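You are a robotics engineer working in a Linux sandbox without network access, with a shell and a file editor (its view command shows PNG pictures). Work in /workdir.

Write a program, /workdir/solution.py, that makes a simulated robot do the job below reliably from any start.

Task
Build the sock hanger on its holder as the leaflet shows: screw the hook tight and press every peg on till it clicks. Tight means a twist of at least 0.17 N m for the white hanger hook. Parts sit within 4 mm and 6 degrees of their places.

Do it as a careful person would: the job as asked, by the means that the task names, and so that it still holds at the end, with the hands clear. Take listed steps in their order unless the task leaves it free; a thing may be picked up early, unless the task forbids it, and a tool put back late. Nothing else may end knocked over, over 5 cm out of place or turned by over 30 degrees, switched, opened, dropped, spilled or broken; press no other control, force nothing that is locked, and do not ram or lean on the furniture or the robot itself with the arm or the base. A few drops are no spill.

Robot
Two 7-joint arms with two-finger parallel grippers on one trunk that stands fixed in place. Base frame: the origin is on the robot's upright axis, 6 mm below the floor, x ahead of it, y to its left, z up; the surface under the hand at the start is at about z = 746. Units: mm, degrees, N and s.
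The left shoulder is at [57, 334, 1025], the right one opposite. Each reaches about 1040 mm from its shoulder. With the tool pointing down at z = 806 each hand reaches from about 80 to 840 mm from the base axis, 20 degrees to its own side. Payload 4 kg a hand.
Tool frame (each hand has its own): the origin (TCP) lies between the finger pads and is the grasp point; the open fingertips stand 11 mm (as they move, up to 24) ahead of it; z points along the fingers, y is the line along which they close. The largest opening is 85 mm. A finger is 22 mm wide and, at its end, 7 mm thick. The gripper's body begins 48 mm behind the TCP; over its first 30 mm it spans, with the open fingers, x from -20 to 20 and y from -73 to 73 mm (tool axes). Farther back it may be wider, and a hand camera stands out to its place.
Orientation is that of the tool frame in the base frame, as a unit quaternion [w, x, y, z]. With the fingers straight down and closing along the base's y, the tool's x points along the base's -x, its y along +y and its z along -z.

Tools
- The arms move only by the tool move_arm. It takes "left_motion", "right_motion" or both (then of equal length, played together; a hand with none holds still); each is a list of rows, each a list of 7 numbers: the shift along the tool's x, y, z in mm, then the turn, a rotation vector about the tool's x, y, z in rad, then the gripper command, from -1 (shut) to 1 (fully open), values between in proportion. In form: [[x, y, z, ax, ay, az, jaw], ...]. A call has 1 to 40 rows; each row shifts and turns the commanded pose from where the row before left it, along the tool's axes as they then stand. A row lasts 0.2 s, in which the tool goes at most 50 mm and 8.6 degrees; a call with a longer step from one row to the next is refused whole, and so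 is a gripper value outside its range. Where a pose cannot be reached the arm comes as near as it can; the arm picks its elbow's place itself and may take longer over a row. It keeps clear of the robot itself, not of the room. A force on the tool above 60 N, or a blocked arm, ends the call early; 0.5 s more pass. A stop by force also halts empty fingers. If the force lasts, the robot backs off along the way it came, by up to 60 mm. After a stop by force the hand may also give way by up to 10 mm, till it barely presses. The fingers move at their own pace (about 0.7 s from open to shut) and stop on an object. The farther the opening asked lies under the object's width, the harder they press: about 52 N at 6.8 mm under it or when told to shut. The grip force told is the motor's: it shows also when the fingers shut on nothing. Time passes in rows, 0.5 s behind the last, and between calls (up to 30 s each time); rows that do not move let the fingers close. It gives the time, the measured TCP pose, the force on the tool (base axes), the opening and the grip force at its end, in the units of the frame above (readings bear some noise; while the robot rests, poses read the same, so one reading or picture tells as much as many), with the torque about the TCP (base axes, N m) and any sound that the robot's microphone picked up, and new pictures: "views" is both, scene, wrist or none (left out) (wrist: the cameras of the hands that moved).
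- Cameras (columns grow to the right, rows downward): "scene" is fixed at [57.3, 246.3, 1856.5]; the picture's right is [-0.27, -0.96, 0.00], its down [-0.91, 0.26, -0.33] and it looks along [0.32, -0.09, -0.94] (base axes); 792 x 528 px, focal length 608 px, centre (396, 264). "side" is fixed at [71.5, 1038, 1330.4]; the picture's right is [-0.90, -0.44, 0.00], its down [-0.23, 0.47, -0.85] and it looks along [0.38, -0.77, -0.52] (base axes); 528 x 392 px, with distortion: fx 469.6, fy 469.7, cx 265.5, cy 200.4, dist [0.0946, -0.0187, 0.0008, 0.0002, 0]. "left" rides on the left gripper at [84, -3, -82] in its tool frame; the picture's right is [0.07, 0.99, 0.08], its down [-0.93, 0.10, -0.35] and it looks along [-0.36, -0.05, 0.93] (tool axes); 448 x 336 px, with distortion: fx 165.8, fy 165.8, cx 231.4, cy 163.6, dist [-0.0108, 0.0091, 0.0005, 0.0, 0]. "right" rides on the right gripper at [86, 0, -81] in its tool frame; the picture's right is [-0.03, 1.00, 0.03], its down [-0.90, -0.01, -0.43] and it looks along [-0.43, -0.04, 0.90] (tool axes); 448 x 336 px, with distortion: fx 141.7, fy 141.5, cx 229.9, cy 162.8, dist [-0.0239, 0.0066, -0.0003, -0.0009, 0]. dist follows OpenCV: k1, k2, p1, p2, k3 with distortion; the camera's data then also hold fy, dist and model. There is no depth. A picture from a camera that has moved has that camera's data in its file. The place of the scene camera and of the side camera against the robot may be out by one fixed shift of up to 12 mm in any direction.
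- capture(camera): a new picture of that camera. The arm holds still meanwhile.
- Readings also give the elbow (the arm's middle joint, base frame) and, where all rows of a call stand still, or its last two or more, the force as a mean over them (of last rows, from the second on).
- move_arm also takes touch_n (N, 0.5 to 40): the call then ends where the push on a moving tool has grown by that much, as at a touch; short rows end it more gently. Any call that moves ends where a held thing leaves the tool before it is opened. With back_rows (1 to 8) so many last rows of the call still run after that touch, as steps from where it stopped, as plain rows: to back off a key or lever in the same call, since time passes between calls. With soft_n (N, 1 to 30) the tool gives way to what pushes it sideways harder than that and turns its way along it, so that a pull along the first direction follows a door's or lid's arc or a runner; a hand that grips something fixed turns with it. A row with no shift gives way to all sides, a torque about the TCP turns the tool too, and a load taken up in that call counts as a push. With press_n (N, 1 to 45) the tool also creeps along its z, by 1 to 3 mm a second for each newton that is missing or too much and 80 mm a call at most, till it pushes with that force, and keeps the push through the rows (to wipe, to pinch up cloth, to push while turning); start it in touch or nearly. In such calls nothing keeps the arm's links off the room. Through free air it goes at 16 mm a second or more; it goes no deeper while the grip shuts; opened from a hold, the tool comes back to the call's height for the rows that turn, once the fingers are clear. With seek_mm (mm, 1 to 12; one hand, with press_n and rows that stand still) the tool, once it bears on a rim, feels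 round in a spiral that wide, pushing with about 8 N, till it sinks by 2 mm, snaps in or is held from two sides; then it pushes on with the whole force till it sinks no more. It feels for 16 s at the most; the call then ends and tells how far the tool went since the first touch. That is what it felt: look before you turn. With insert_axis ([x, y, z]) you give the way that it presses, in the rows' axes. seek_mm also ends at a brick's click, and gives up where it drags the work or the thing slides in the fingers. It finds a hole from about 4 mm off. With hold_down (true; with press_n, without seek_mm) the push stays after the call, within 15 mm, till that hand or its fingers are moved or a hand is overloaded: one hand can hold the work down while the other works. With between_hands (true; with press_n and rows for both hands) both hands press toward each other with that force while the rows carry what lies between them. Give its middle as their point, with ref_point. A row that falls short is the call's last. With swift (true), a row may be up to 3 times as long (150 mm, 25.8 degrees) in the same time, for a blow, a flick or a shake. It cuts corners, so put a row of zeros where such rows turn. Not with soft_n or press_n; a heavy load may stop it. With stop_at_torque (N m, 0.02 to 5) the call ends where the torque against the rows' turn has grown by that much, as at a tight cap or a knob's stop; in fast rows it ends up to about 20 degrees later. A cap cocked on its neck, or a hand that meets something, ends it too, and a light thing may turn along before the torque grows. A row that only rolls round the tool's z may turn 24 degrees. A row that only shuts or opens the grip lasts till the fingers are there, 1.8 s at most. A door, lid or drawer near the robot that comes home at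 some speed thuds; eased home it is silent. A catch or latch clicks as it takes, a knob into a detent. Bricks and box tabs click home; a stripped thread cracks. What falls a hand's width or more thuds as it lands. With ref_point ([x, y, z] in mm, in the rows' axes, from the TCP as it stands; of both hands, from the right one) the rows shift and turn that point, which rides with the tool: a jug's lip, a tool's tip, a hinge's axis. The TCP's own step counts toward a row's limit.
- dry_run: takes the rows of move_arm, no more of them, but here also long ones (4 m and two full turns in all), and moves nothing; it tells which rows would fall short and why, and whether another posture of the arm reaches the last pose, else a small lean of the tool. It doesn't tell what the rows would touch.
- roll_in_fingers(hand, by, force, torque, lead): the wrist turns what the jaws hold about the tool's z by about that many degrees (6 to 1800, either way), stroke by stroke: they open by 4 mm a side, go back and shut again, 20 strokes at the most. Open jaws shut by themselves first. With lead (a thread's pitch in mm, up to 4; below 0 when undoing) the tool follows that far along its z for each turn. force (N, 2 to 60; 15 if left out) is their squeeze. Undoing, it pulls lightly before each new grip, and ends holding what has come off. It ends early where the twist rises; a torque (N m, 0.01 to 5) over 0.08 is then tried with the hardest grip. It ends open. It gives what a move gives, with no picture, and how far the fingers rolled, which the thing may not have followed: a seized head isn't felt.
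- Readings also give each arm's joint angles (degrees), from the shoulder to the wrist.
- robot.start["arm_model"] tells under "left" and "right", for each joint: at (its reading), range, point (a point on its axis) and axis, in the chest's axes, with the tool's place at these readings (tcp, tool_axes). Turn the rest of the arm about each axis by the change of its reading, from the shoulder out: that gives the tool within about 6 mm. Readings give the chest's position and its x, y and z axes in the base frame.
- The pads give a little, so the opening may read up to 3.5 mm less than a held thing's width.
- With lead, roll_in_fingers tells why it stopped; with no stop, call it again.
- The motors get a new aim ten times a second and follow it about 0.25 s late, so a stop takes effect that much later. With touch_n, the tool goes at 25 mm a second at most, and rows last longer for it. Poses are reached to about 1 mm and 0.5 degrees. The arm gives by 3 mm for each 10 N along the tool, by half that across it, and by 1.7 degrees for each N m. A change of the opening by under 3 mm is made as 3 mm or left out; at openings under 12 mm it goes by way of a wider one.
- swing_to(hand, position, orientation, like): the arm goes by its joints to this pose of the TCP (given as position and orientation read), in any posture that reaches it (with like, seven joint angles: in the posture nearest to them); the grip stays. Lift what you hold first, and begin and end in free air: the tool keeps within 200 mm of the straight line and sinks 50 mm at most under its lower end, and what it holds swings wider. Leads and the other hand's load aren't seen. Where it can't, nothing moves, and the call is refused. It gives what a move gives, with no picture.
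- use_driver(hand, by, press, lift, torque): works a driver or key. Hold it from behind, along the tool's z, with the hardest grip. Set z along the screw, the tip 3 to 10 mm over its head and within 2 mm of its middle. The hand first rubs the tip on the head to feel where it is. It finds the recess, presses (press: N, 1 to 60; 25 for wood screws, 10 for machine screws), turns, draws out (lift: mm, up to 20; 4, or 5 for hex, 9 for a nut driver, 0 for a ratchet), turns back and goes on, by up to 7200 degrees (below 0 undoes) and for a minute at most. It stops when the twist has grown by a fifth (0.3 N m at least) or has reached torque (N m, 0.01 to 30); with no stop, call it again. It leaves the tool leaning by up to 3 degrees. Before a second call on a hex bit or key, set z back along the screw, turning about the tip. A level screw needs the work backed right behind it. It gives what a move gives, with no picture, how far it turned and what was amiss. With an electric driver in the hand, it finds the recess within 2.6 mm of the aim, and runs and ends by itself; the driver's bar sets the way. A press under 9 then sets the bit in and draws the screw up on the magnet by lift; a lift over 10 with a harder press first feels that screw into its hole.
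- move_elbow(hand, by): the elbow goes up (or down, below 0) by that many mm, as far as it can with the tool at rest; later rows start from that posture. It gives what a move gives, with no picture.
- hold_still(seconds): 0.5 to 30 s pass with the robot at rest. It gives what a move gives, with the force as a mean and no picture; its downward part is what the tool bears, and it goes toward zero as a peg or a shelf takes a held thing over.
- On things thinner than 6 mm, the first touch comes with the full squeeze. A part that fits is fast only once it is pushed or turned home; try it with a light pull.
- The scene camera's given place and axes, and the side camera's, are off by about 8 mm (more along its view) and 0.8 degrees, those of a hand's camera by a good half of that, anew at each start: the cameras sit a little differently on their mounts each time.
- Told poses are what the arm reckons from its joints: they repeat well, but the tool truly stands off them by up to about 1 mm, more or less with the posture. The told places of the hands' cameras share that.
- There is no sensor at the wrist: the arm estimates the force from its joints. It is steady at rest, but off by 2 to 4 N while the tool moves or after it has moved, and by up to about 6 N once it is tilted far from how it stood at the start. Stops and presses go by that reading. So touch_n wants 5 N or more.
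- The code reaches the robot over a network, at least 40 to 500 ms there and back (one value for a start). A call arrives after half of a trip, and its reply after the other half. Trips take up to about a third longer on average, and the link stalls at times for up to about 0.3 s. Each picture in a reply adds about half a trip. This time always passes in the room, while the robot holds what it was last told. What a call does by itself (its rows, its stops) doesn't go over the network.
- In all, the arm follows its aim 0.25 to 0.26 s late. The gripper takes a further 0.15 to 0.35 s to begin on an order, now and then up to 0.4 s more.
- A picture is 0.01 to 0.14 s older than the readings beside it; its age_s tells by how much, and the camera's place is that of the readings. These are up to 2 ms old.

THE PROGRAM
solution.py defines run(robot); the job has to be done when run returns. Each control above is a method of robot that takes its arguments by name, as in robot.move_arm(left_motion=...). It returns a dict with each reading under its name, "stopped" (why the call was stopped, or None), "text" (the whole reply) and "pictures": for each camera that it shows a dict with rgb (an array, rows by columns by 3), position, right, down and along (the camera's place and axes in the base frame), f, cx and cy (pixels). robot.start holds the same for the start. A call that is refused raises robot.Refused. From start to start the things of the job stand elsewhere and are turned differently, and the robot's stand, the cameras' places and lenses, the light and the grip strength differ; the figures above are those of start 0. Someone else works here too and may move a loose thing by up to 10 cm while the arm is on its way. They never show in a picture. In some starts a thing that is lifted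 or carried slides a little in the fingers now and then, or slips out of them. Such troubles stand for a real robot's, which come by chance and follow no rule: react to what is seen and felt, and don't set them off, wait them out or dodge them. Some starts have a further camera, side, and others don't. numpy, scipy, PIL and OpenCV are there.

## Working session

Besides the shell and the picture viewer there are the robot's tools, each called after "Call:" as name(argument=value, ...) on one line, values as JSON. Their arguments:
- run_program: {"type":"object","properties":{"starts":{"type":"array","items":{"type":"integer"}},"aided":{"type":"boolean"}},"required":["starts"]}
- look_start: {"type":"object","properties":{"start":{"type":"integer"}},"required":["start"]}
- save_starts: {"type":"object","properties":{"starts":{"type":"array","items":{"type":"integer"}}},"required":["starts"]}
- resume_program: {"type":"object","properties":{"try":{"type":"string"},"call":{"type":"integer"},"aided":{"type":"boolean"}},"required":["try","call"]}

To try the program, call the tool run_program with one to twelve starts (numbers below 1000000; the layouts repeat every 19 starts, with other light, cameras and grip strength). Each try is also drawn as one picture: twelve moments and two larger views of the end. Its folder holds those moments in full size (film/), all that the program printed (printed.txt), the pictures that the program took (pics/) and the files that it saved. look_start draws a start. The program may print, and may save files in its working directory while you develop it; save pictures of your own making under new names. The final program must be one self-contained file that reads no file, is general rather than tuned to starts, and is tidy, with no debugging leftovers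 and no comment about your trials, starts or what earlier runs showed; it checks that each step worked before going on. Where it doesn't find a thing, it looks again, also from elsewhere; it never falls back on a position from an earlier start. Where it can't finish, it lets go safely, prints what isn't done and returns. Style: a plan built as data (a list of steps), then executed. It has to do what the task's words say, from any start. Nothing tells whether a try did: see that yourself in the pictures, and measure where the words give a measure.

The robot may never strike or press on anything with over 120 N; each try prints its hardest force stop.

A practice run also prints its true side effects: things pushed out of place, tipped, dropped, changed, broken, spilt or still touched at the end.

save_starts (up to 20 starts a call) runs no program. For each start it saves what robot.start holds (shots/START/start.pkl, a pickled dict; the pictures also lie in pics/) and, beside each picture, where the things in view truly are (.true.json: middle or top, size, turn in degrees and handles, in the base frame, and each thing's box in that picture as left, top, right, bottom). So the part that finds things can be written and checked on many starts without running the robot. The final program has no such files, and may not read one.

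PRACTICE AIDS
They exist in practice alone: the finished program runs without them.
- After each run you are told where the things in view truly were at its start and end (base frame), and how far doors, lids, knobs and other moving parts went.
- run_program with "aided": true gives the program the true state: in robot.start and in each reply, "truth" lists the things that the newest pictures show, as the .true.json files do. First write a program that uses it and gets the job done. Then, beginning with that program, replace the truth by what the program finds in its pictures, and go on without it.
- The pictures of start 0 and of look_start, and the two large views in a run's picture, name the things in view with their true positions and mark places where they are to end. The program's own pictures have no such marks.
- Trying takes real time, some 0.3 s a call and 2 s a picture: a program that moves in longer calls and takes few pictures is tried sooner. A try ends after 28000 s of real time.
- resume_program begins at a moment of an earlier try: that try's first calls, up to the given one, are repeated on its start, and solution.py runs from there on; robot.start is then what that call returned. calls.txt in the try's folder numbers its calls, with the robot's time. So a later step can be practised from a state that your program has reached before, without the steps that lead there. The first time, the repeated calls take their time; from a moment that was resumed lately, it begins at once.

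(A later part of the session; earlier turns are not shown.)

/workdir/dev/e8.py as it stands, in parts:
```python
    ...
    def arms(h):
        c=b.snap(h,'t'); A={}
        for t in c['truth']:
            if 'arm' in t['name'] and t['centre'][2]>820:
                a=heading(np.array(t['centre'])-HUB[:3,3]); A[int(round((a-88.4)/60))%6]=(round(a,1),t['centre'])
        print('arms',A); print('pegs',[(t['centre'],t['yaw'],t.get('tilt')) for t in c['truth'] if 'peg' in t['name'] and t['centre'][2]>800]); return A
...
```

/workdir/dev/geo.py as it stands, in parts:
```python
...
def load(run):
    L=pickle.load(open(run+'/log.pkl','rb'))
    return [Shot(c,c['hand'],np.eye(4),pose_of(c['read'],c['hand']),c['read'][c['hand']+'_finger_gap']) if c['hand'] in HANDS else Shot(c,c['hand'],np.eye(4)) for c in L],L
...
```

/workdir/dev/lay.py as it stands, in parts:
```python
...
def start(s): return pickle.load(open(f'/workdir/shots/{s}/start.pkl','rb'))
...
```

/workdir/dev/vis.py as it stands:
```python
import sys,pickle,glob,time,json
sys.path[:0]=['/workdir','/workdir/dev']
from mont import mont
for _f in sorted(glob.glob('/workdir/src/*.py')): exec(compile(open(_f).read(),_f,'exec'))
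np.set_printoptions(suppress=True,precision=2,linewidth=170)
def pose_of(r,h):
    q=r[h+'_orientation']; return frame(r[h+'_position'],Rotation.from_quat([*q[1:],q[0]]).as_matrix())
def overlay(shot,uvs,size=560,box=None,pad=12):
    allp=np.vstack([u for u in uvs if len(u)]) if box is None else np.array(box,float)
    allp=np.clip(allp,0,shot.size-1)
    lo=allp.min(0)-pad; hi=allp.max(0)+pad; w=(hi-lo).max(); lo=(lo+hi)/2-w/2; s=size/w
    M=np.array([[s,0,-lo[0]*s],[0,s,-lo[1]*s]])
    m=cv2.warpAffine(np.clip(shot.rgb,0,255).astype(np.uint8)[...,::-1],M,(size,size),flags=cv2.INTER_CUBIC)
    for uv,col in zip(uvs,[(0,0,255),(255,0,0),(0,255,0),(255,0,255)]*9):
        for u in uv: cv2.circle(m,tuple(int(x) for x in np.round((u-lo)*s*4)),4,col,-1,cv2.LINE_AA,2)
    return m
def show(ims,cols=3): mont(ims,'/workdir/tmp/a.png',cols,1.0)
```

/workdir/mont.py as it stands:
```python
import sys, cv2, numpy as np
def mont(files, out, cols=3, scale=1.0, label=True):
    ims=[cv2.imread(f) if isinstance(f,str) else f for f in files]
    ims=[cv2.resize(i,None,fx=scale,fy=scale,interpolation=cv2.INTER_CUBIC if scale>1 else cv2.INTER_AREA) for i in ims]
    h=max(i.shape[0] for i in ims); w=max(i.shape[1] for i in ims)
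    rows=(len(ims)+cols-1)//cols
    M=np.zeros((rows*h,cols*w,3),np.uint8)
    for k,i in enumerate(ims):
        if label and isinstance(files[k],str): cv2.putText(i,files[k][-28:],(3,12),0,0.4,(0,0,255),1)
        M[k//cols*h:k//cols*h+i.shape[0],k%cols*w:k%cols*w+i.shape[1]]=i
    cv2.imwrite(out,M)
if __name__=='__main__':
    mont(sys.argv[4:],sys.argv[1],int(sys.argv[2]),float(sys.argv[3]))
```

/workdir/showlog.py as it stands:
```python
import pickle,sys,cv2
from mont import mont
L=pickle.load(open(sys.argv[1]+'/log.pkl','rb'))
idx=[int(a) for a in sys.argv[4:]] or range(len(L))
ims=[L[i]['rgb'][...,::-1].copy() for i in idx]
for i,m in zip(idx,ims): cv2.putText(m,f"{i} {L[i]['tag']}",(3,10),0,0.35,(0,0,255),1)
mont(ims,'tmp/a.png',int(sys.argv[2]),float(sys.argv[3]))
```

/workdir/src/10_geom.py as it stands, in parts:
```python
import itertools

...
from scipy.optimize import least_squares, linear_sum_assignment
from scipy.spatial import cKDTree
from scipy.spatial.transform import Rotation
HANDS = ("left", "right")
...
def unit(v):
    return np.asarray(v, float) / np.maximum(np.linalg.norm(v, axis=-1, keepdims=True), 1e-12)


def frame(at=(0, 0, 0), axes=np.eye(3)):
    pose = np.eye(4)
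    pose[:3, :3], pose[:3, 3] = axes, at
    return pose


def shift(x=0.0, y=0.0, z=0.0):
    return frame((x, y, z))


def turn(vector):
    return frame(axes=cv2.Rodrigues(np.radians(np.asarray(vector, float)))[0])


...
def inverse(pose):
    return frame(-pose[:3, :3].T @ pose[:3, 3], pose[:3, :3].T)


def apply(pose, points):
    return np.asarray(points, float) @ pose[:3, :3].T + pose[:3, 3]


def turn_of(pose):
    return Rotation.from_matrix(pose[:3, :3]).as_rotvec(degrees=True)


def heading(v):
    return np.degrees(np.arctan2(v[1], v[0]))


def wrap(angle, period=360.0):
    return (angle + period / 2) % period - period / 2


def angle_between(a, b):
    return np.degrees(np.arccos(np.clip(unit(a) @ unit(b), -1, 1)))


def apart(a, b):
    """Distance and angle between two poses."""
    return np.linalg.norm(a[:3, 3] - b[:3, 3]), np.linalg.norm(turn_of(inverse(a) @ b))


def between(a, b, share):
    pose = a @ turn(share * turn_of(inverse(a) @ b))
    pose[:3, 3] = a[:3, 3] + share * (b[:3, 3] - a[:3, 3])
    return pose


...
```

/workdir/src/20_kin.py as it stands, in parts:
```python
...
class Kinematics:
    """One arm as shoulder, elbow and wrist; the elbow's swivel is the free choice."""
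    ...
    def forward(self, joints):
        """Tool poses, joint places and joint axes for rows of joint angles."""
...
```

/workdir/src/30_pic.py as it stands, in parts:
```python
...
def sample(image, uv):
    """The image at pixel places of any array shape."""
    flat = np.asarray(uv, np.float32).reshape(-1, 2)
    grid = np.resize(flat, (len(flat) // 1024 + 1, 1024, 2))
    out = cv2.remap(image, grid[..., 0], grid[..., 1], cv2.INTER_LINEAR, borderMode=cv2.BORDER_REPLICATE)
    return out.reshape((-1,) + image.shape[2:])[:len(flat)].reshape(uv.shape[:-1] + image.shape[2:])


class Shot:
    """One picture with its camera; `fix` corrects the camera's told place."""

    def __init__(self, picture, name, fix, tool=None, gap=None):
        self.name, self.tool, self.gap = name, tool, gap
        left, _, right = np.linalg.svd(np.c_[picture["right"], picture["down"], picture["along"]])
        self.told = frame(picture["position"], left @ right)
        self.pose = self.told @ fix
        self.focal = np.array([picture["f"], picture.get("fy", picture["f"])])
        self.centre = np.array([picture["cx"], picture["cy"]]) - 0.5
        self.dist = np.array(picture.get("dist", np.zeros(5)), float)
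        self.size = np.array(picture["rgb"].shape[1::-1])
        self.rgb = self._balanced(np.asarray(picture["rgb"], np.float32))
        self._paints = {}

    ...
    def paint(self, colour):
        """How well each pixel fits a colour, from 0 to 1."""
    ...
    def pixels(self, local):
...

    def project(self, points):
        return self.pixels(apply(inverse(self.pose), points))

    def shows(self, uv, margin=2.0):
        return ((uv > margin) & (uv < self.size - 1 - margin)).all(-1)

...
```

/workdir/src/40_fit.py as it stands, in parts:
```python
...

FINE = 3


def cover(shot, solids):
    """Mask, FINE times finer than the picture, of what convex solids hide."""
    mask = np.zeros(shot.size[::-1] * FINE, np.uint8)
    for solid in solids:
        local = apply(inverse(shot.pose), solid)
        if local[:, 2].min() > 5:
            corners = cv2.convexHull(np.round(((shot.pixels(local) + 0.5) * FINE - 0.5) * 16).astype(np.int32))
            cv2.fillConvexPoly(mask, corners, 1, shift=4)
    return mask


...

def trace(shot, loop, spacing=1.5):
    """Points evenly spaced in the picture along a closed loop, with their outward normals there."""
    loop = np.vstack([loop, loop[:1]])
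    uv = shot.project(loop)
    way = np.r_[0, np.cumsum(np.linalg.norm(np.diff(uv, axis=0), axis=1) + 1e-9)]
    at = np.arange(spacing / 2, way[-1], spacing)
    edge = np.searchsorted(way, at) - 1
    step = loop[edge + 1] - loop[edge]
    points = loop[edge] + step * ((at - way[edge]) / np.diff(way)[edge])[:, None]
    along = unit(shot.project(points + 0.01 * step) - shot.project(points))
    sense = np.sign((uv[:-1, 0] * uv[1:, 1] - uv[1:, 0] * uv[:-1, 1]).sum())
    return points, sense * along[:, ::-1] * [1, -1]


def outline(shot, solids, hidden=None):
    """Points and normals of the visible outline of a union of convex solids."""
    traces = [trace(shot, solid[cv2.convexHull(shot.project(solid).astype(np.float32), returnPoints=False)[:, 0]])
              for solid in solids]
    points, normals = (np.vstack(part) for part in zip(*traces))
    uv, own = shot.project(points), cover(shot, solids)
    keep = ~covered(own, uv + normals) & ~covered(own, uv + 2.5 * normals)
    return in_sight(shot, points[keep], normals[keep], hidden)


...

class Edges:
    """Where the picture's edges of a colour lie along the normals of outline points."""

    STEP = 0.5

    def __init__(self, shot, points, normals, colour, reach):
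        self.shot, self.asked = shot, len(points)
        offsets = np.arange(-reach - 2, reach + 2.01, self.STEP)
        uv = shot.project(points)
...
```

View /workdir/tmp/a.png

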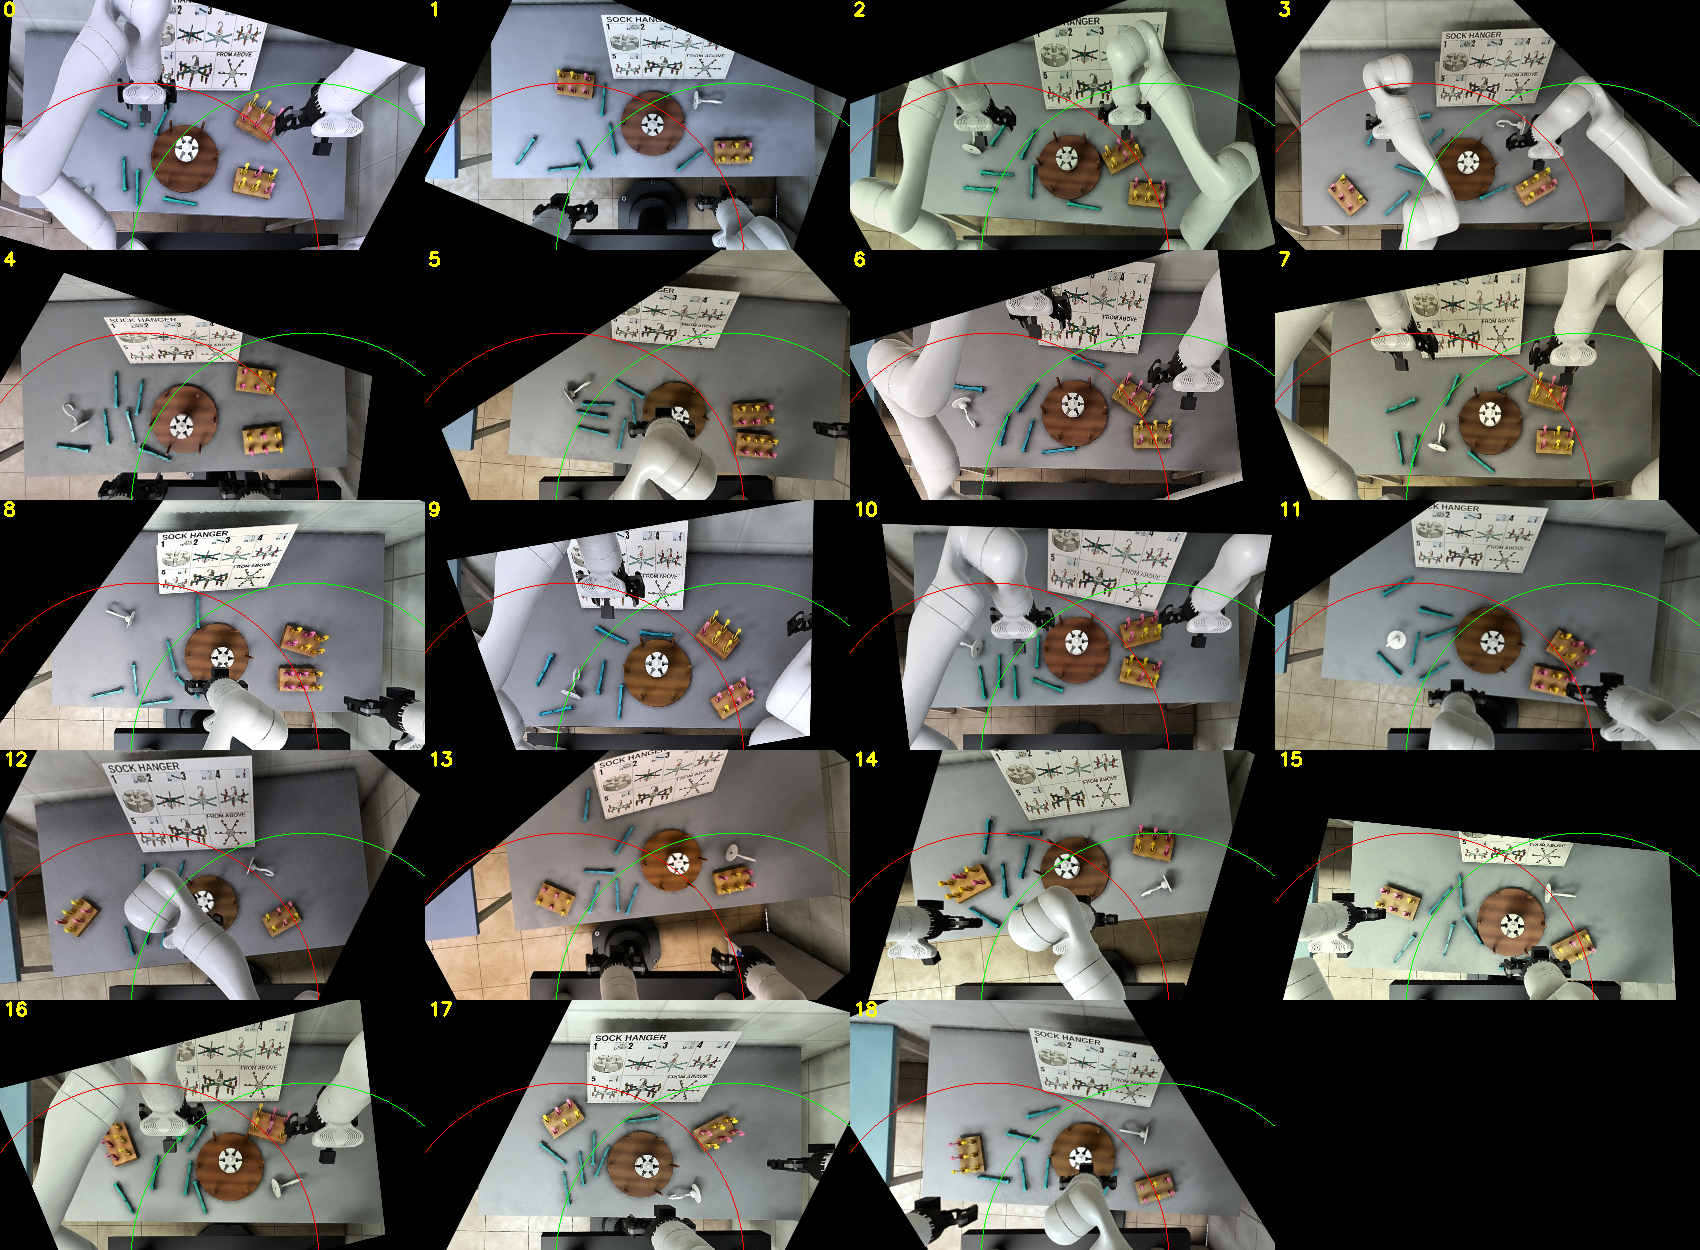

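```bash
cd /workdir && cat tmp/g1.py; cat dev/e1.py | head -30; python showlog.py runs/002_start0 2 1.6 1 2 3 4
```

```text
exec(open('dev/geo.py').read())
shots,L=load('runs/003_start0')
P=dict(x=456,y=159,z=874,yaw=88,R=38.5,w=4.6,W=7.2,r0=17,r1=25,H=25,Rb=138,zb=-115,zt=-128,rp=125,ap=5,zp=-22)
def T(P): return upright([P['x'],P['y'],P['z']],P['yaw'])
def top(P):
    a0=np.arcsin(P['w']/P['R']); a=np.linspace(a0,np.pi/3-a0,9)
    one=np.array([(P['r1'],-P['w']),(P['r1'],-P['W']),(P['r0'],-P['W']),(P['r0'],P['W']),(P['r1'],P['W']),(P['r1'],P['w'])]+list(zip(P['R']*np.cos(a),P['R']*np.sin(a))))
    one=np.c_[one,np.zeros(len(one))]
    return [np.vstack([apply(T(P)@turn(60*k*Z),one) for k in range(6)])]
def ktop(s,S,P):
    p,n=trace(s,S[0],1.0); l=apply(inverse(T(P)),p); eye=apply(inverse(T(P)),s.pose[:3,3]); r=np.linalg.norm(l[:,:2],axis=1)
    keep=(r<P['R']-.3)|(((eye-l)[:,:2]*l[:,:2]).sum(1)<0); return p[keep],n[keep]
def bot(P): return [apply(T(P),circle(P['R'],-P['H']))]
def wood(P): return [apply(T(P),drum(P['Rb'],P['zt'],P['zb'],96))]+[apply(T(P)@turn(60*k*Z),drum(P['ap'],P['zb'],P['zp'],16,P['rp'])) for k in range(6)]
idx=[i for i,c in enumerate(L) if c['tag']=='hub']
G=[('white',top,ktop,lambda P,s:[apply(T(P),drum(7.5,0,17))],idx),('wood',wood,'solid',lambda P,s:[apply(T(P),drum(40,-26,0))],idx)]
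cams={h+str(i):(5 if i<3 else .6) for h in HANDS for i in range(6)}
gfit(P,dict(x=10,y=10,z=10,yaw=5,**cams,Rb=5,rp=5),G,shots,[10,8,6,4])
G.append(('white',bot,lambda s,S,P:trace(s,S[0]),lambda P,s:[apply(T(P),drum(P['R'],-P['H']+8,0))],idx))
sp=dict(x=10,y=10,z=10,yaw=5,R=3,w=2,W=2,r0=3,r1=3,H=3,Rb=5,zb=5,zt=5,rp=5,ap=2,zp=5,**cams,**{'b'+c+h:.3 for c in('white','wood') for h in HANDS})
obs=gfit(P,sp,G,shots,[4,3,2,2,1.5,1.5])
pickle.dump(P,open('tmp/P0.pkl','wb'))
obs=gfit(P,dict(sp,fleft=.02,fright=.02,**{f'd{i}{a}':.3 for i in idx for a in 'xyz'}),G,shots,[2,1.5,1.5])
show(draw([e for e in obs if e.g!=1],[0,15,19],size=500)+draw(obs,[2,4,19],size=500))
def run(robot):
    import os,sys
    print(os.getcwd(), sys.version)
    b=Bot(robot)
    print([k for k in robot.start]); print(robot.start.get('truth'))
    hub=np.array([455,150,835.])
    h='left'
    b.go('right',[366,-300,1100],down(180),1)
    print(b.last['text'])
    R=down(180)
    b.go(h,b.lookpose(h,hub,160,R),R,1); b.snap(h,'hub')
    R=Rv([0,-0.6,0])@down(180)
    b.go(h,b.lookpose(h,[790,110,840],220,R),R,1); b.snap(h,'leaf')
    b.go(h,b.lookpose(h,[815,0,880],140,R),R,1); b.snap(h,'leaf')
    b.go(h,b.lookpose(h,[760,60,800],140,R),R,1); b.snap(h,'leaf')
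    b.go(h,b.lookpose(h,[830,170,880],140,R),R,1); b.snap(h,'leaf')
    R=down(180)
    b.go(h,[450,400,1000],R,1)
    b.go(h,b.lookpose(h,[327,585,778],150,R),R,1); b.snap(h,'hook')
    b.go(h,[350,500,900],R,1)
    b.go(h,b.lookpose(h,[365,370,757],130,R),R,1); b.snap(h,'arm')
    b.go(h,[400,500,1000],R,1)
    h='right'
    b.go(h,b.lookpose(h,[365,-115,835],125,R),R,1); b.snap(h,'peg')
    R=Rv([0,-0.7,0])@down(180)
    b.go(h,[450,-130,1000],R,1)
    b.go(h,b.lookpose(h,[581,-119,815],135,R),R,1); b.snap(h,'peg')
    b.snap('scene')
    print(b.r.capture(camera='side')['text'])
    b.save()
```

View /workdir/tmp/a.png

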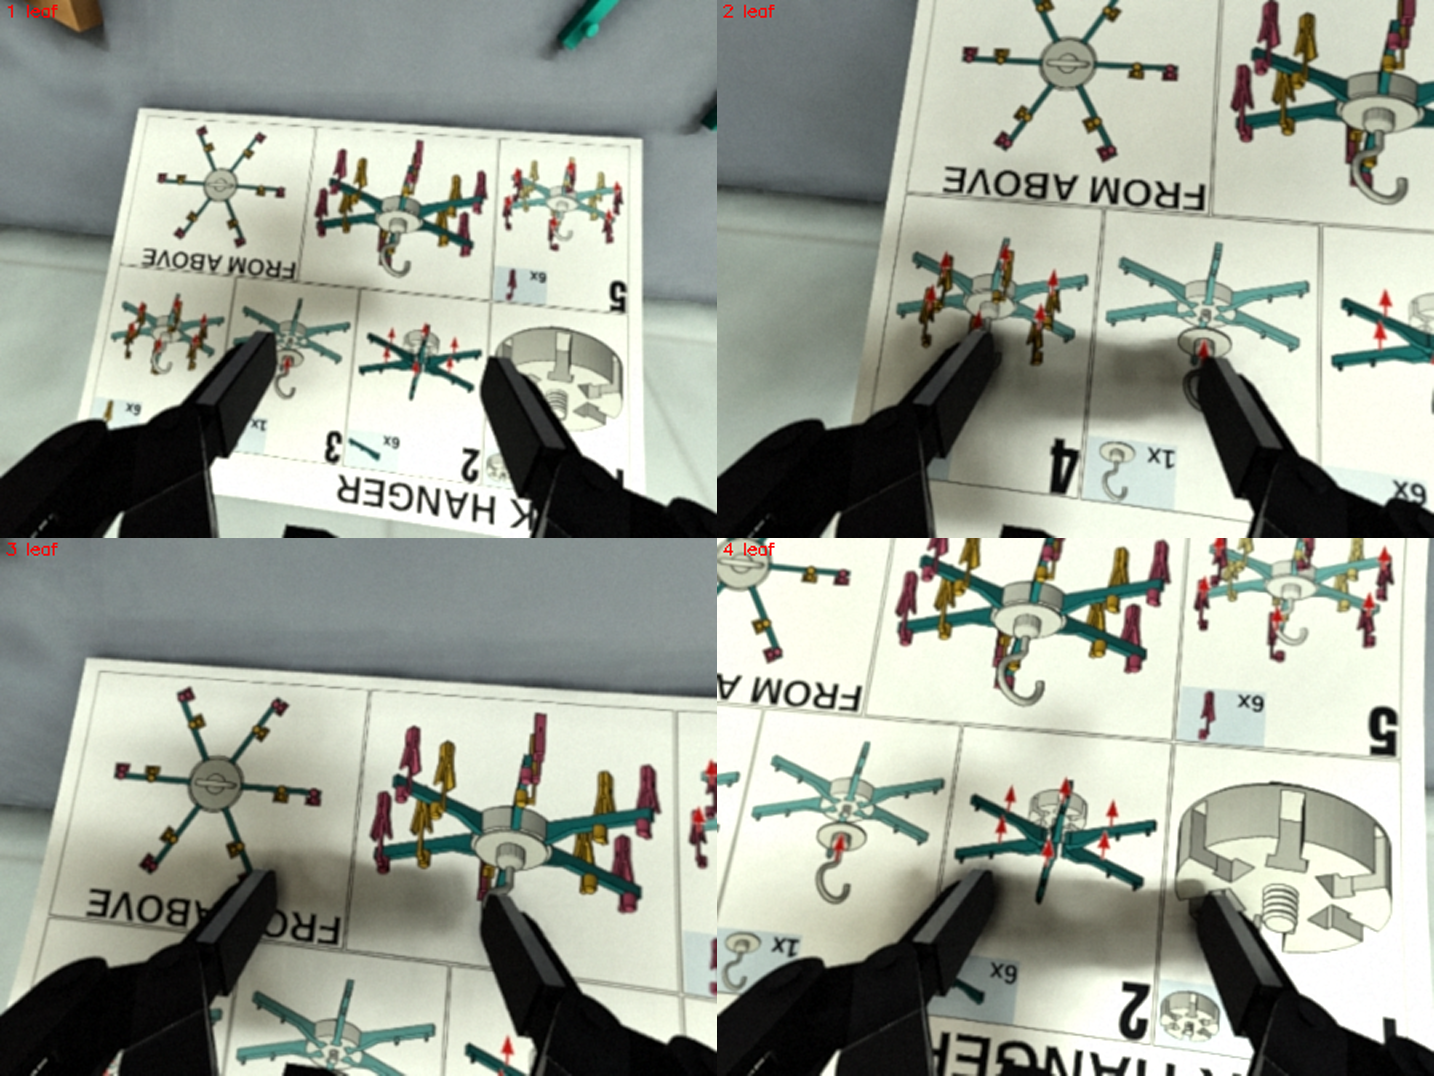

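```bash
cd /workdir && python -c "
import pickle; P=pickle.load(open('tmp/P0.pkl','rb')); print({k:round(float(v),2) for k,v in P.items()})"
cat > src/25_shapes.py <<'EOF'
# ---------------------------------------------------------------- shapes, as unions of convex solids

def box(x0, x1, y0, y1, z0, z1):
    return np.array(list(itertools.product((x0, x1), (y0, y1), (z0, z1))), float)


def circle(radius, z, count=16, x=0.0):
    angles = np.arange(count) * 2 * np.pi / count
    return np.c_[x + radius * np.cos(angles), radius * np.sin(angles), np.full(count, z)]


def drum(radius, z0, z1, count=16, x=0.0):
    return np.vstack([circle(radius, z0, count, x), circle(radius, z1, count, x)])


def placed(pose, solids):
    return [apply(pose, solid) for solid in solids]


def thinned(points, cell):
    return points[np.unique(np.round(points / cell).astype(int), axis=0, return_index=True)[1]]


class Shape:
    def __init__(self, solids, scale=1.0, grain=3.0):
        self.solids, self.grain = [scale * solid for solid in solids], grain
        self.corners = np.vstack(self.solids)
        self.middle = (self.corners.min(0) + self.corners.max(0)) / 2
        self.radius = np.linalg.norm(self.corners - self.middle, axis=1).max()

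    @cached_property
    def planes(self):
        return [np.unique(ConvexHull(solid).equations.round(5), axis=0) for solid in self.solids]

    def distance(self, points):
        """About how far each point lies outside the shape."""
        return np.min([(points @ planes[:, :3].T + planes[:, 3]).max(1) for planes in self.planes], 0)

    @cached_property
    def skin(self):
        points = [self.corners]
        for solid in self.solids:
            for a, b, c in solid[ConvexHull(solid).simplices]:
                u, v = np.meshgrid(*(np.linspace(0, 1, int(np.linalg.norm(end - a) / self.grain) + 2) for end in (b, c)))
                points.append((a + u[..., None] * (b - a) + v[..., None] * (c - a))[u + v <= 1])
        return thinned(np.vstack(points), self.grain)

    @cached_property
    def bulk(self):
        ranges = (np.arange(low + 0.5, high, 1.5) for low, high in zip(self.corners.min(0), self.corners.max(0)))
        grid = np.stack(np.meshgrid(*ranges), -1).reshape(-1, 3)
        return grid[self.distance(grid) < 0]

    @cached_property
    def core(self):
        """Points well inside and far apart, the first in the thickest place."""
        depth = -self.distance(self.bulk)
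        inner = self.bulk[depth > min(0.2 * depth.max(), 2.5) + 0.1]
        points = [self.bulk[depth.argmax()]]
        for _ in range(19):
            points.append(inner[cKDTree(points).query(inner)[0].argmax()])
        return np.array(points)

    @cached_property
    def rests(self):
        """Poses in which the shape may lie on the plane z = 0."""
        faces, centre = ConvexHull(self.corners).equations, self.bulk.mean(0)
        around = np.roll(circle(1, 0, 24), np.ptp(self.corners, axis=0).argmax() + 1, axis=1)
        heights, downs = -(faces[:, :3] @ centre + faces[:, 3]), []
        for face in sorted({(faces[:, :3] @ way / heights).argmax() for way in around}, key=lambda f: heights[f]):
            if all(angle_between(faces[face, :3], down) > 20 for down in downs):
                downs.append(faces[face, :3])
        poses = [turn(unit(np.cross(down + 1e-4 * Y, -Z)) * angle_between(down, -Z)) for down in downs]
        return [shift(z=-apply(pose, self.corners)[:, 2].min()) @ pose for pose in poses]


def finger_tip(gap):
    """How far the fingertips stand ahead of the TCP."""
    return np.sqrt(57.5 ** 2 - (gap / 2 - 5.7) ** 2) - 33


@lru_cache(maxsize=None)
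def gripper(gap):
    tip, pad = finger_tip(gap), gap / 2
    knuckle = box(-14, 14, pad, pad + 32, tip - 56, tip - 47)
    finger = [box(-11, 11, pad, pad + 8, tip - 38, tip),
              np.vstack([box(-11, 11, pad, pad + 14, tip - 38, tip - 20), knuckle]),
              np.vstack([knuckle, box(-20, 20, pad, pad + 14, tip - 50, tip - 39), box(-20, 20, 6, 64 + gap / 9, -92, -60)])]
    return Shape(finger + [solid * [1, -1, 1] for solid in finger]
                 + [drum(41, -150, -63, 12), box(62, 106, -24, 24, -122, -72), drum(47, -330, -150, 12),
                    box(0, 82, -47, 47, -205, -145)])


class Kit:
    """The hanger's parts and its holder at the size seen. The holder's origin is the middle of the hub's top."""

    HUB_RADIUS, BASE_RADIUS, BASE_TOP, TABLE = 41.0, 133.0, -106.8, -116.8
    PINS, RING_HEIGHT, RING_RADIUS, WIRE = (78.3, 124.8), 79.8, 26.5, 4.3

    def __init__(self, scale):
        self.scale = scale
        self.stand = Shape([drum(self.BASE_RADIUS, self.TABLE, self.BASE_TOP, 72), drum(22, self.BASE_TOP, -25)]
                           + [apply(turn(60 * k * Z), drum(5.1, self.BASE_TOP, -23.3, x=120.3)) for k in range(6)], scale, 4)
        self.hub = Shape([drum(self.HUB_RADIUS, -25, 0, 48), drum(7.3, 0, 16)], scale)
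        self.arm = Shape([box(0, 7.9, -7.2, 7.2, 0, 22), box(7.9, 134.8, -4, 4, 0, 12.5),
                          np.vstack([box(7.9, 24, -4, 4, 0, 22), box(48, 49, -4, 4, 0, 12.5)])]
                         + [drum(2.6, 12.5, 21.1, 12, x) for x in self.PINS], scale)
        wings = [np.vstack([box(7.5, 10.5, -17.8, -6.8, -35, -34.7), box(0, 5.6, -17.8, -6.8, -62.1, -62)]) * [side, 1, 1]
                 for side in (1, -1)]
        self.peg = Shape([np.vstack([drum(6.5, -15.3, -1.3, 20), circle(5.2, 0, 20)]), box(-2.6, 2.6, -13.7, 0, -8, -2.9),
                          box(-1.8, 1.8, -13.7, -10.9, -62, -8),
                          np.vstack([box(-5.6, 5.6, -17.8, -6.8, -62.1, -62), box(-3, 3, -17.8, -6.8, -89, -88)])]
                         + wings, scale)
        self.hook = Shape([drum(37, 0, 3.1, 36), np.vstack([drum(14.3, 3.1, 19, 20), circle(5.8, 25, 20)])]
                          + self._wire(), scale)
        self.hub_face = scale * self._hub_face()

    def _wire(self):
        angles = np.radians(np.linspace(-119, 101, 12))
        ring = self.RING_RADIUS * np.c_[np.sin(angles), 0 * angles, np.cos(angles)] + self.RING_HEIGHT * Z
        line = np.vstack([24 * Z, 45.7 * Z, ring])
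        section = circle(self.WIRE, 0, 10)
        loops = [point + section[:, :1] * np.cross(Y, way) + section[:, 1:2] * Y
                 for point, way in zip(line, unit(np.gradient(line, axis=0)))]
        return [np.vstack(pair) for pair in zip(loops, loops[1:])]

    def _hub_face(self):
        mouth = np.arcsin(4.7 / self.HUB_RADIUS)
        rim = np.linspace(mouth, np.pi / 3 - mouth, 9)
        slot = [(27, -4.7, 0), (27, -7.8, 0), (18, -7.8, 0), (18, 7.8, 0), (27, 7.8, 0), (27, 4.7, 0)]
        sixth = np.vstack([slot, self.HUB_RADIUS * np.c_[np.cos(rim), np.sin(rim), 0 * rim]])
        return np.vstack([apply(turn(60 * k * Z), sixth) for k in range(6)])

    def arm_seat(self, slot):
        """An arm's place against the hub."""
        return turn(60 * slot * Z) @ shift(18.6 * self.scale, 0, -22.3 * self.scale)

    def peg_seat(self, pin):
        """A peg's place against its arm."""
        return shift(self.PINS[pin] * self.scale, 0, 27.8 * self.scale)


class Thing:
    """A shape of some colour at a pose; `seat` tells where on the hanger it has been fitted."""

    def __init__(self, name, shape, colour, pose):
        self.name, self.shape, self.colour, self.pose, self.seat = name, shape, colour, pose, None

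    @property
    def solids(self):
        return placed(self.pose, self.shape.solids)

    @property
    def middle(self):
        return apply(self.pose, self.shape.middle)


EOF
sed -i 's/^import itertools$/import itertools\nfrom functools import cached_property, lru_cache/; s/from scipy.spatial import cKDTree/from scipy.spatial import ConvexHull, cKDTree/' src/10_geom.py
cat > tmp/h1.py <<'EOF'
exec(open('dev/vis.py').read())
from lay import *
t=time.time(); k=Kit(1.0)
for n in('arm','peg','hook'):
    s=getattr(k,n); print(n,len(s.skin),len(s.bulk),s.bulk.mean(0),s.core[0],[np.round(-r[2,:3],2).tolist() for r in s.rests],time.time()-t)
print(len(k.stand.skin),time.time()-t)
# colour stats
for s in range(19):
    d=start(s); o=''
    for cam in('scene','left','right'):
        sh=Shot(d['pictures'][cam],cam,np.eye(4)); h,sa,v=cv2.split(cv2.cvtColor(sh.rgb,cv2.COLOR_RGB2HSV))
        T=json.load(open(glob.glob(f'shots/{s}/pics/*{cam}.true.json')[0]))['things']
        for c,(m,w) in dict(teal=(178,50),yellow=(55,15),pink=(330,30)).items():
            M=np.zeros(h.shape,bool)
            for t in T:
                if c in t['name']: b=t['box']; M[max(b[1],0):b[3],max(b[0],0):b[2]]=1
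            M&=(abs(wrap(h-m))<w)&(sa>.3)&(v>30)
            o+=f' {np.median(h[M]):3.0f}/{np.percentile(sa[M],70):.2f}' if M.sum()>20 else ' ---/----'
        o+=' |'
    print(f'{s:2}',o)
EOF
python tmp/h1.py
```

```text
{'x': 454.28, 'y': 158.84, 'z': 862.65, 'yaw': 88.5, 'R': 41.02, 'w': 4.62, 'W': 7.71, 'r0': 18.02, 'r1': 26.95, 'H': 25.09, 'Rb': 132.89, 'zb': -106.62, 'zt': -118.55, 'rp': 120.12, 'ap': 5.08, 'zp': -23.2, 'left0': 0.24, 'left1': 4.85, 'left2': 7.26, 'left3': 0.5, 'left4': 0.01, 'left5': -0.07, 'right0': 0.43, 'right1': 1.34, 'right2': -1.65, 'right3': -0.17, 'right4': 0.0, 'right5': -0.45, 'bwhiteleft': 0.19, 'bwhiteright': 0.02, 'bwoodleft': -0.28, 'bwoodright': -0.07}
arm 744 5760 [55.73  0.05  8.13] [ 3.5 -3.7  3.5] [[0.03, 1.0, -0.0], [0.03, -1.0, -0.0], [-0.0, -0.0, -1.0], [0.01, 0.0, 1.0]] 0.05103945732116699
peg 549 2448 [ -0.01  -9.23 -46.17] [ 0.5  0.7 -9. ] [[-0.79, 0.6, -0.11], [0.79, 0.6, -0.11], [-0.0, -1.0, -0.0], [-0.99, 0.0, -0.14], [0.99, 0.0, -0.14], [-0.45, 0.88, -0.15], [0.45, 0.88, -0.15], [-0.0, 0.98, -0.18]] 0.08893942832946777
hook 1714 9915 [-0.96 -0.02 24.72] [-0.5 -2.  14. ] [[-0.05, -0.95, 0.3], [-0.05, 0.95, 0.3], [-0.41, -0.88, 0.25], [-0.41, 0.88, 0.25], [0.33, -0.91, 0.27], [0.33, 0.91, 0.27], [-0.81, -0.57, 0.14], [-0.81, 0.57, 0.14], [-0.96, -0.26, 0.09], [-0.96, 0.26, 0.09], [0.81, -0.57, 0.14], [0.81, 0.57, 0.14], [0.96, -0.26, 0.09], [0.96, 0.26, 0.09]] 0.5509743690490723
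9296 0.7695517539978027
 0  173/0.81  47/0.73 348/0.53 | 170/0.70  46/0.76 349/0.52 | 173/0.67  45/0.62 351/0.51 |Traceback (most recent call last):
  File "/workdir/tmp/h1.py", line 16, in <module>
    if c in t['name']: b=t['box']; M[max(b[1],0):b[3],max(b[0],0):b[2]]=1
                         ~^^^^^^^
KeyError: 'box'
```

```bash
cd /workdir && python - <<'EOF'
import re
p='src/25_shapes.py'; s=open(p).read()
old=s[s.index("        around = np.roll(circle(1, 0, 24)"):s.index("        poses = [turn(unit(np.cross(down")]
new='''        around = np.vstack([circle(1, 0, 4), circle(1, 0, 12)])
        heights, downs = -(faces[:, :3] @ centre + faces[:, 3]), []
        for way in np.roll(around, np.ptp(self.corners, axis=0).argmax() + 1, axis=1):
            face = faces[(faces[:, :3] @ way / heights).argmax(), :3]
            if all(angle_between(face, down) > 20 for down in downs):
                downs.append(face)
'''
open(p,'w').write(s.replace(old,new))
EOF
sed -i "s/if c in t\['name'\]:/if c in t['name'] and 'box' in t:/" tmp/h1.py; python tmp/h1.py
```

```text
arm 744 5760 [55.73  0.05  8.13] [ 3.5 -3.7  3.5] [[0.03, 1.0, -0.0], [0.01, 0.0, 1.0], [0.03, -1.0, -0.0], [-0.0, -0.0, -1.0]] 0.04076838493347168
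peg 549 2448 [ -0.01  -9.23 -46.17] [ 0.5  0.7 -9. ] [[0.99, 0.0, -0.14], [-0.0, 0.98, -0.18], [-0.99, 0.0, -0.14], [-0.0, -1.0, -0.0], [0.79, 0.6, -0.11], [-0.79, 0.6, -0.11]] 0.07343554496765137
hook 1714 9915 [-0.96 -0.02 24.72] [-0.5 -2.  14. ] [[0.99, -0.09, 0.08], [-0.05, 0.95, 0.3], [-0.99, -0.09, 0.08], [-0.05, -0.95, 0.3], [0.81, 0.57, 0.14], [0.33, 0.91, 0.27], [-0.41, 0.88, 0.25], [-0.81, 0.57, 0.14], [-0.81, -0.57, 0.14], [-0.41, -0.88, 0.25], [0.33, -0.91, 0.27], [0.81, -0.57, 0.14]] 0.48807191848754883
9296 0.6812527179718018
 0  173/0.81  47/0.73 348/0.53 | 170/0.70  46/0.76 349/0.52 | 173/0.67  45/0.62 351/0.51 |
 1  175/0.70  44/0.78 345/0.59 | 182/0.66  45/0.88 349/0.56 | 182/0.73  42/0.80 339/0.59 |
 2  172/0.77  42/0.77 342/0.58 | 172/0.72  42/0.82 341/0.54 | 176/0.68  43/0.78 345/0.53 |
 3  188/0.67  48/0.79 352/0.54 | 181/0.72  50/0.75 351/0.58 | 183/0.64  46/0.76 351/0.58 |
 4  183/0.63  44/0.85 342/0.56 | 186/0.62  43/0.82 346/0.57 | 184/0.76  43/0.79 341/0.52 |
 5  188/0.67  44/0.78 347/0.59 | 189/0.62  44/0.80 348/0.56 | 187/0.70  45/0.78 344/0.55 |
 6  191/0.77  45/0.67 343/0.53 | 191/0.72  43/0.74 341/0.53 | 197/0.83  44/0.78 345/0.52 |
 7  173/0.71  45/0.80 351/0.52 | 166/0.70  45/0.77 348/0.60 | 166/0.68  44/0.74 345/0.48 |
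 8  183/0.62  43/0.75 338/0.63 | 182/0.51  44/0.77 340/0.50 | 179/0.68  43/0.69 339/0.53 |
 9  189/0.79  46/0.76 346/0.55 | 193/0.60  48/0.78 350/0.55 | 187/0.75  48/0.70 347/0.59 |
10  171/0.85  45/0.90 349/0.59 | 173/0.66  45/0.84 350/0.54 | 177/0.90  47/0.84 351/0.50 |
11  182/0.77  42/0.83 344/0.61 | 180/0.81  42/0.90 346/0.64 | 185/0.83  44/0.82 348/0.55 |
12  188/0.63  47/0.83 352/0.47 | 179/0.79  49/0.77 347/0.49 | 184/0.66  48/0.79 354/0.49 |
13  195/0.64  46/0.68 348/0.53 | 188/0.60  43/0.74 342/0.52 | 188/0.69  42/0.68 340/0.53 |
14  187/0.75  43/0.88 347/0.68 | 191/0.65  43/0.86 347/0.58 | 191/0.73  42/0.81 344/0.61 |
15  185/0.59  46/0.61 344/0.55 | 187/0.69  45/0.66 342/0.53 | 184/0.61  43/0.63 339/0.50 |
16  173/0.71  43/0.73 343/0.57 | 175/0.60  43/0.71 349/0.56 | 175/0.64  44/0.59 341/0.57 |
17  182/0.57  46/0.79 348/0.58 | 179/0.55  45/0.77 348/0.50 | 183/0.78  45/0.88 352/0.60 |
18  182/0.66  45/0.79 343/0.50 | 189/0.65  46/0.73 350/0.49 | 184/0.71  42/0.90 349/0.62 |
```

```bash
cd /workdir && python - <<'EOF'
p='src/30_pic.py'; s=open(p).read()
s=s.replace('''    def __init__(self, picture, name, fix, tool=None, gap=None):
        self.name, self.tool, self.gap = name, tool, gap
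''','''    def __init__(self, picture, name, fix):
        self.name, self.tool, self.robot = name, None, []
''')
s=s.replace('''    def project(self, points):
        return self.pixels(apply(inverse(self.pose), points))
''','''    def local(self, points):
        return (points - self.pose[:3, 3]) @ self.pose[:3, :3]

    def project(self, points):
        return self.pixels(self.local(points))
''')
open(p,'w').write(s)
p='src/40_fit.py'; s=open(p).read()
s=s.replace(s[s.index("def cover("):s.index("def trace(")],'''def contour(shot, local, fine):
    return cv2.convexHull(np.round(((shot.pixels(local) + 0.5) * fine - 0.5) * 16).astype(np.int32))


def cover(shot, solids):
    """Mask of convex solids, FINE times finer than the picture."""
    mask = np.zeros(shot.size[::-1] * FINE, np.uint8)
    for local in map(shot.local, solids):
        if local[:, 2].min() > 5:
            cv2.fillConvexPoly(mask, contour(shot, local, FINE), 1, shift=4)
    return mask


def depths(shot, solids, onto=None):
    """For each pixel, about how far off the nearest of the solids is."""
    image = np.full(shot.size[::-1], FAR, np.float32)
    for local in sorted(map(shot.local, solids), key=lambda points: -points[:, 2].mean()):
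        if local[:, 2].mean() > 10:
            cv2.fillConvexPoly(image, contour(shot, local, 1), local[:, 2].mean(), shift=4)
    return image if onto is None else np.minimum(image, onto)


def lookup(image, uv, fine=1):
    cells = np.clip(((uv + 0.5) * fine).astype(int), 0, np.array(image.shape[::-1]) - 1)
    return image[cells[..., 1], cells[..., 0]]


''').replace("FINE = 3\n","FINE, FAR = 3, 1e5\n")
s=s.replace(s[s.index("def outline("):s.index("class Edges")],'''def outline(shot, solids):
    """Points and normals of the outline of a union of convex solids."""
    traces = [trace(shot, solid[cv2.convexHull(shot.project(solid).astype(np.float32), returnPoints=False)[:, 0]])
              for solid in solids]
    points, normals = (np.vstack(part) for part in zip(*traces))
    uv, own = shot.project(points), cover(shot, solids)
    keep = lookup(own, uv + normals, FINE) + lookup(own, uv + 2.5 * normals, FINE) == 0
    return points[keep], normals[keep]


def in_sight(shot, points, normals, screen):
    """Those outline points that nothing in the depth image `screen` hides."""
    local = shot.local(points)
    uv = shot.pixels(local)
    keep = shot.shows(uv, 4) & (local[:, 2] > 20)
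    for reach in (-2.5, 0, 2.5):
        keep &= lookup(screen, uv + reach * normals) > local[:, 2] + 8
    return points[keep], normals[keep]


''')
open(p,'w').write(s)
EOF
cat > src/70_rig.py <<'EOF'
# ---------------------------------------------------------------- the robot

OPEN, SHUT = 85.0, 0.0
SIDE = {"left": 1.0, "right": -1.0}
OTHER = {"left": "right", "right": "left"}


class Rig:
    """The robot's controls in terms of poses. `aim` follows each hand's commanded pose."""

    def __init__(self, robot):
        self.robot, self.now = robot, dict(robot.start)
        chest = frame(self.now["chest position"], np.array(self.now["chest axes"]).T)
        self.arms = {hand: Kinematics(self.now["arm_model"][hand], chest) for hand in HANDS}
        self.aim = {hand: self.pose(hand) for hand in HANDS}
        self.opening = {hand: OPEN for hand in HANDS}
        self.mounts = {hand: [] for hand in HANDS}
        self.fix = {camera: np.eye(4) for camera in HANDS + ("scene", "side")}
        self.sounds = []

    def pose(self, hand):
        w, *xyz = self.now[hand + "_orientation"]
        return frame(self.now[hand + "_position"], Rotation.from_quat([*xyz, w]).as_matrix())

    def joints(self, hand):
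        return np.array(self.now[hand + "_joint angles"], float)

    def gap(self, hand):
        return float(np.clip(self.now[hand + "_finger_gap"], SHUT, OPEN))

    def mount(self, hand):
        """The told place of the hand's camera in the tool's frame."""
        mean = np.mean(self.mounts[hand], 0)
        left, _, right = np.linalg.svd(mean[:3, :3])
        return frame(mean[:3, 3], left @ right)

    def body(self, camera):
        """Solids of the robot that may stand in a camera's view."""
        solids = []
        for hand in HANDS:
            parts = gripper(round(self.gap(hand))).solids
            solids += placed(self.pose(hand), parts[:7] if hand == camera else parts)
            if hand != camera:
                joints = self.arms[hand].forward(self.joints(hand)[None])[1][0, [0, 1, 3, 5]]
                for a, b in zip(joints, joints[1:]):
                    solids += [box(-45, 45, -45, 45, -45, 45) + point for point in np.linspace(a, b, 6)]
        return solids

    def shot(self, camera, picture):
        shot = Shot(picture, camera, self.fix[camera])
        shot.robot = self.body(camera)
        if camera in HANDS:
            self.mounts[camera].append(inverse(self.pose(camera)) @ shot.told)
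            shot.tool = shot.told @ inverse(self.mount(camera))
        return shot

    def capture(self, camera):
        return self.shot(camera, self.robot.capture(camera=camera)["pictures"][camera])

    def _note(self, reply):
        self.now.update(reply)
        self.sounds += [line.lower() for line in reply["text"].splitlines() if line.startswith("heard")]

    def rows(self, hand, poses, step=48.0, angle=8.4):
        jaw, rows = self.opening[hand] / OPEN * 2 - 1, []
        for a, b in zip([self.aim[hand]] + poses, poses):
            count = max(1, int(np.ceil(np.max(np.divide(apart(a, b), (step, angle))))))
            stops = [between(a, b, share) for share in np.linspace(0, 1, count + 1)]
            for move in (inverse(p) @ q for p, q in zip(stops, stops[1:])):
                rows.append([*move[:3, 3].tolist(), *np.radians(turn_of(move)).tolist(), jaw])
        return rows

    def move(self, hand, poses, step=48.0, angle=8.4, rest=0, **options):
        """Go through the poses in straight lines; tells why the robot stopped, if it did."""
        rows = self.rows(hand, poses + poses[-1:] * rest, step, angle)
        for first in range(0, len(rows), 40):
            self._note(self.robot.move_arm(**{hand + "_motion": rows[first:first + 40]}, **options))
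            if self.now["stopped"]:
                break
        reached = self.pose(hand)
        astray = self.now["stopped"] or options or max(apart(reached, poses[-1])) > 1.5
        self.aim[hand] = reached if astray else between(poses[-1], reached, 0.3)
        return self.now["stopped"]

    def stay(self, hand, rows=1, **options):
        return self.move(hand, [self.aim[hand]], rest=rows - 1, **options)

    def grip(self, hand, opening):
        self.opening[hand] = float(opening)
        return self.stay(hand)

    def can_move(self, hand, poses):
        return self.robot.dry_run(**{hand + "_motion": self.rows(hand, poses)[:40]})

    def swing(self, hand, pose, posture):
        x, y, z, w = Rotation.from_matrix(pose[:3, :3]).as_quat().tolist()
        self._note(self.robot.swing_to(hand=hand, position=pose[:3, 3].tolist(), orientation=[w, x, y, z],
                                       like=posture.tolist()))
        self.aim[hand] = self.pose(hand)
        return self.now["stopped"]

    def arc(self, hand, a, b, posture):
        """Poses from a to b round the shoulder, rolling the way that the wrist's range allows."""
        arm = self.arms[hand]
        roll = (posture[6] - wrap(self.joints(hand)[6])) * arm.signs[6]
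        (r0, r1), (h0, h1) = zip(*((np.linalg.norm(v), heading(v)) for v in (p[:2, 3] - arm.shoulder[:2] for p in (a, b))))
        sweep = wrap(h1 - h0)
        plain = turn(-sweep * Z) @ b @ turn(-roll * Z)

        def at(share):
            pose = turn(share * sweep * Z) @ between(a, plain, share) @ turn(share * roll * Z)
            pose[:2, 3] = arm.shoulder[:2] + (r0 + share * (r1 - r0)) * turn((h0 + share * sweep) * Z)[:2, 0]
            return pose

        coarse = [at(share) for share in np.linspace(0, 1, 9)]
        count = int(np.ceil(8 * max(np.max(np.divide(apart(p, q), (46, 8.2))) for p, q in zip(coarse, coarse[1:]))))
        return [at(share) for share in np.linspace(0, 1, max(count, 1) + 1)[1:]]


EOF
cat > src/50_holder.py <<'EOF'
# ---------------------------------------------------------------- finding the holder

NOMINAL_TABLE = 746.0


def seen(shot, colour, points, screen):
    """The colour's strength at the points, and whether each is in sight."""
    local = shot.local(points)
    uv = shot.pixels(local)
    visible = shot.shows(uv, 1) & (local[..., 2] > 20) & (lookup(screen, uv) > local[..., 2])
    return sample(shot.paint(colour), uv) * visible, visible


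def share_of(colour, points, views):
    """The colour's mean strength over the last axis of the points, in all (shot, screen) views."""
    strength, count = np.sum([seen(shot, colour, points, screen) for shot, screen in views], 0).sum(-1)
    return strength / np.maximum(count, 0.6 * points.shape[-2])


def grid(x0, x1, y0, y1, z, cell):
    return np.stack(np.meshgrid(np.arange(x0, x1, cell), np.arange(y0, y1, cell), [z]), -1).reshape(-1, 3)


def spot_holder(shots):
    """Roughly where the hub's top is: white above a wooden disc. None if nothing like it is seen."""
    views = [(shot, depths(shot, shot.robot)) for shot in shots]
    places = grid(200, 950, -650, 650, NOMINAL_TABLE - Kit.TABLE, 8)[:, None]
    disc = share_of("wood", places + np.vstack([circle(r, Kit.BASE_TOP, 12) for r in (85, 112)]), views)
    places, disc = places[disc > 0.4], disc[disc > 0.4]
    if not len(places):
        return None
    beyond = share_of("wood", places + circle(152, Kit.BASE_TOP, 24), views)
    hub = share_of("white", places + np.vstack([circle(r, 0, 7) for r in (10, 28)]), views)
    score = (disc - beyond) * np.sqrt(hub)
    return places[score.argmax(), 0] if score.max() > 0.3 else None


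EOF
cat > tmp/h2.py <<'EOF'
exec(open('dev/vis.py').read())
from lay import *
class R: pass
ims=[]
for s in list(range(19))+[19,20,30,32,38]:
    r=R(); r.start=start(s); rig=Rig(r); t=time.time()
    shots=[rig.shot(c,p) for c,p in r.start['pictures'].items() if c!='side']
    p=spot_holder(shots); q=spot_holder(shots[1:]); print(s,p,q,round(time.time()-t,1))
    if p is None: continue
    sh=[x for x in shots if x.name=='left'][0]
    sh.rgb[depths(sh,sh.robot)<FAR]+=[0,0,90]
    ims.append(overlay(sh,[sh.project(p+circle(133,-107,60)),sh.project(p+circle(41,0,30))],size=300,box=[[40,0],[400,335]]))
show(ims,6)
EOF
python tmp/h2.py
```

```text
0 [464.  158.  862.8] [464.  158.  862.8] 0.3
1 [608.   -2.  862.8] [616.    6.  862.8] 0.2
2 [432.   30.  862.8] [440.   38.  862.8] 0.3
3 [408.  150.  862.8] [392.  126.  862.8] 0.3
4 [432.  166.  862.8] [448.  166.  862.8] 0.3
5 [432.  -74.  862.8] [432.  -74.  862.8] 0.3
6 [432.    6.  862.8] [432.    6.  862.8] 0.3
7 [416.   30.  862.8] [416.   30.  862.8] 0.3
8 [464.   54.  862.8] [472.   62.  862.8] 0.3
9 [400.  -50.  862.8] [400.  -50.  862.8] 0.3
10 [496.   -2.  862.8] [496.   -2.  862.8] 0.3
11 [536.   54.  862.8] [536.   54.  862.8] 0.3
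12 [472.   70.  862.8] [472.   70.  862.8] 0.3
13 [656.  -82.  862.8] [ 640.  -106.   862.8] 0.3
14 [632.  -10.  862.8] [632.  -10.  862.8] 0.3
15 [416.  -26.  862.8] [432.  -18.  862.8] 0.3
16 [432.  -10.  862.8] [440.  -10.  862.8] 0.3
17 [448.   54.  862.8] [448.   54.  862.8] 0.3
18 [480.  -34.  862.8] [472.  -34.  862.8] 0.3
19 [456.  150.  862.8] [456.  150.  862.8] 0.3
20 [608.   -2.  862.8] [608.   -2.  862.8] 0.3
30 [536.   54.  862.8] [520.   62.  862.8] 0.3
32 [ 640.  -106.   862.8] [648.  -98.  862.8] 0.3
38 [448.  166.  862.8] [440.  158.  862.8] 0.3
```

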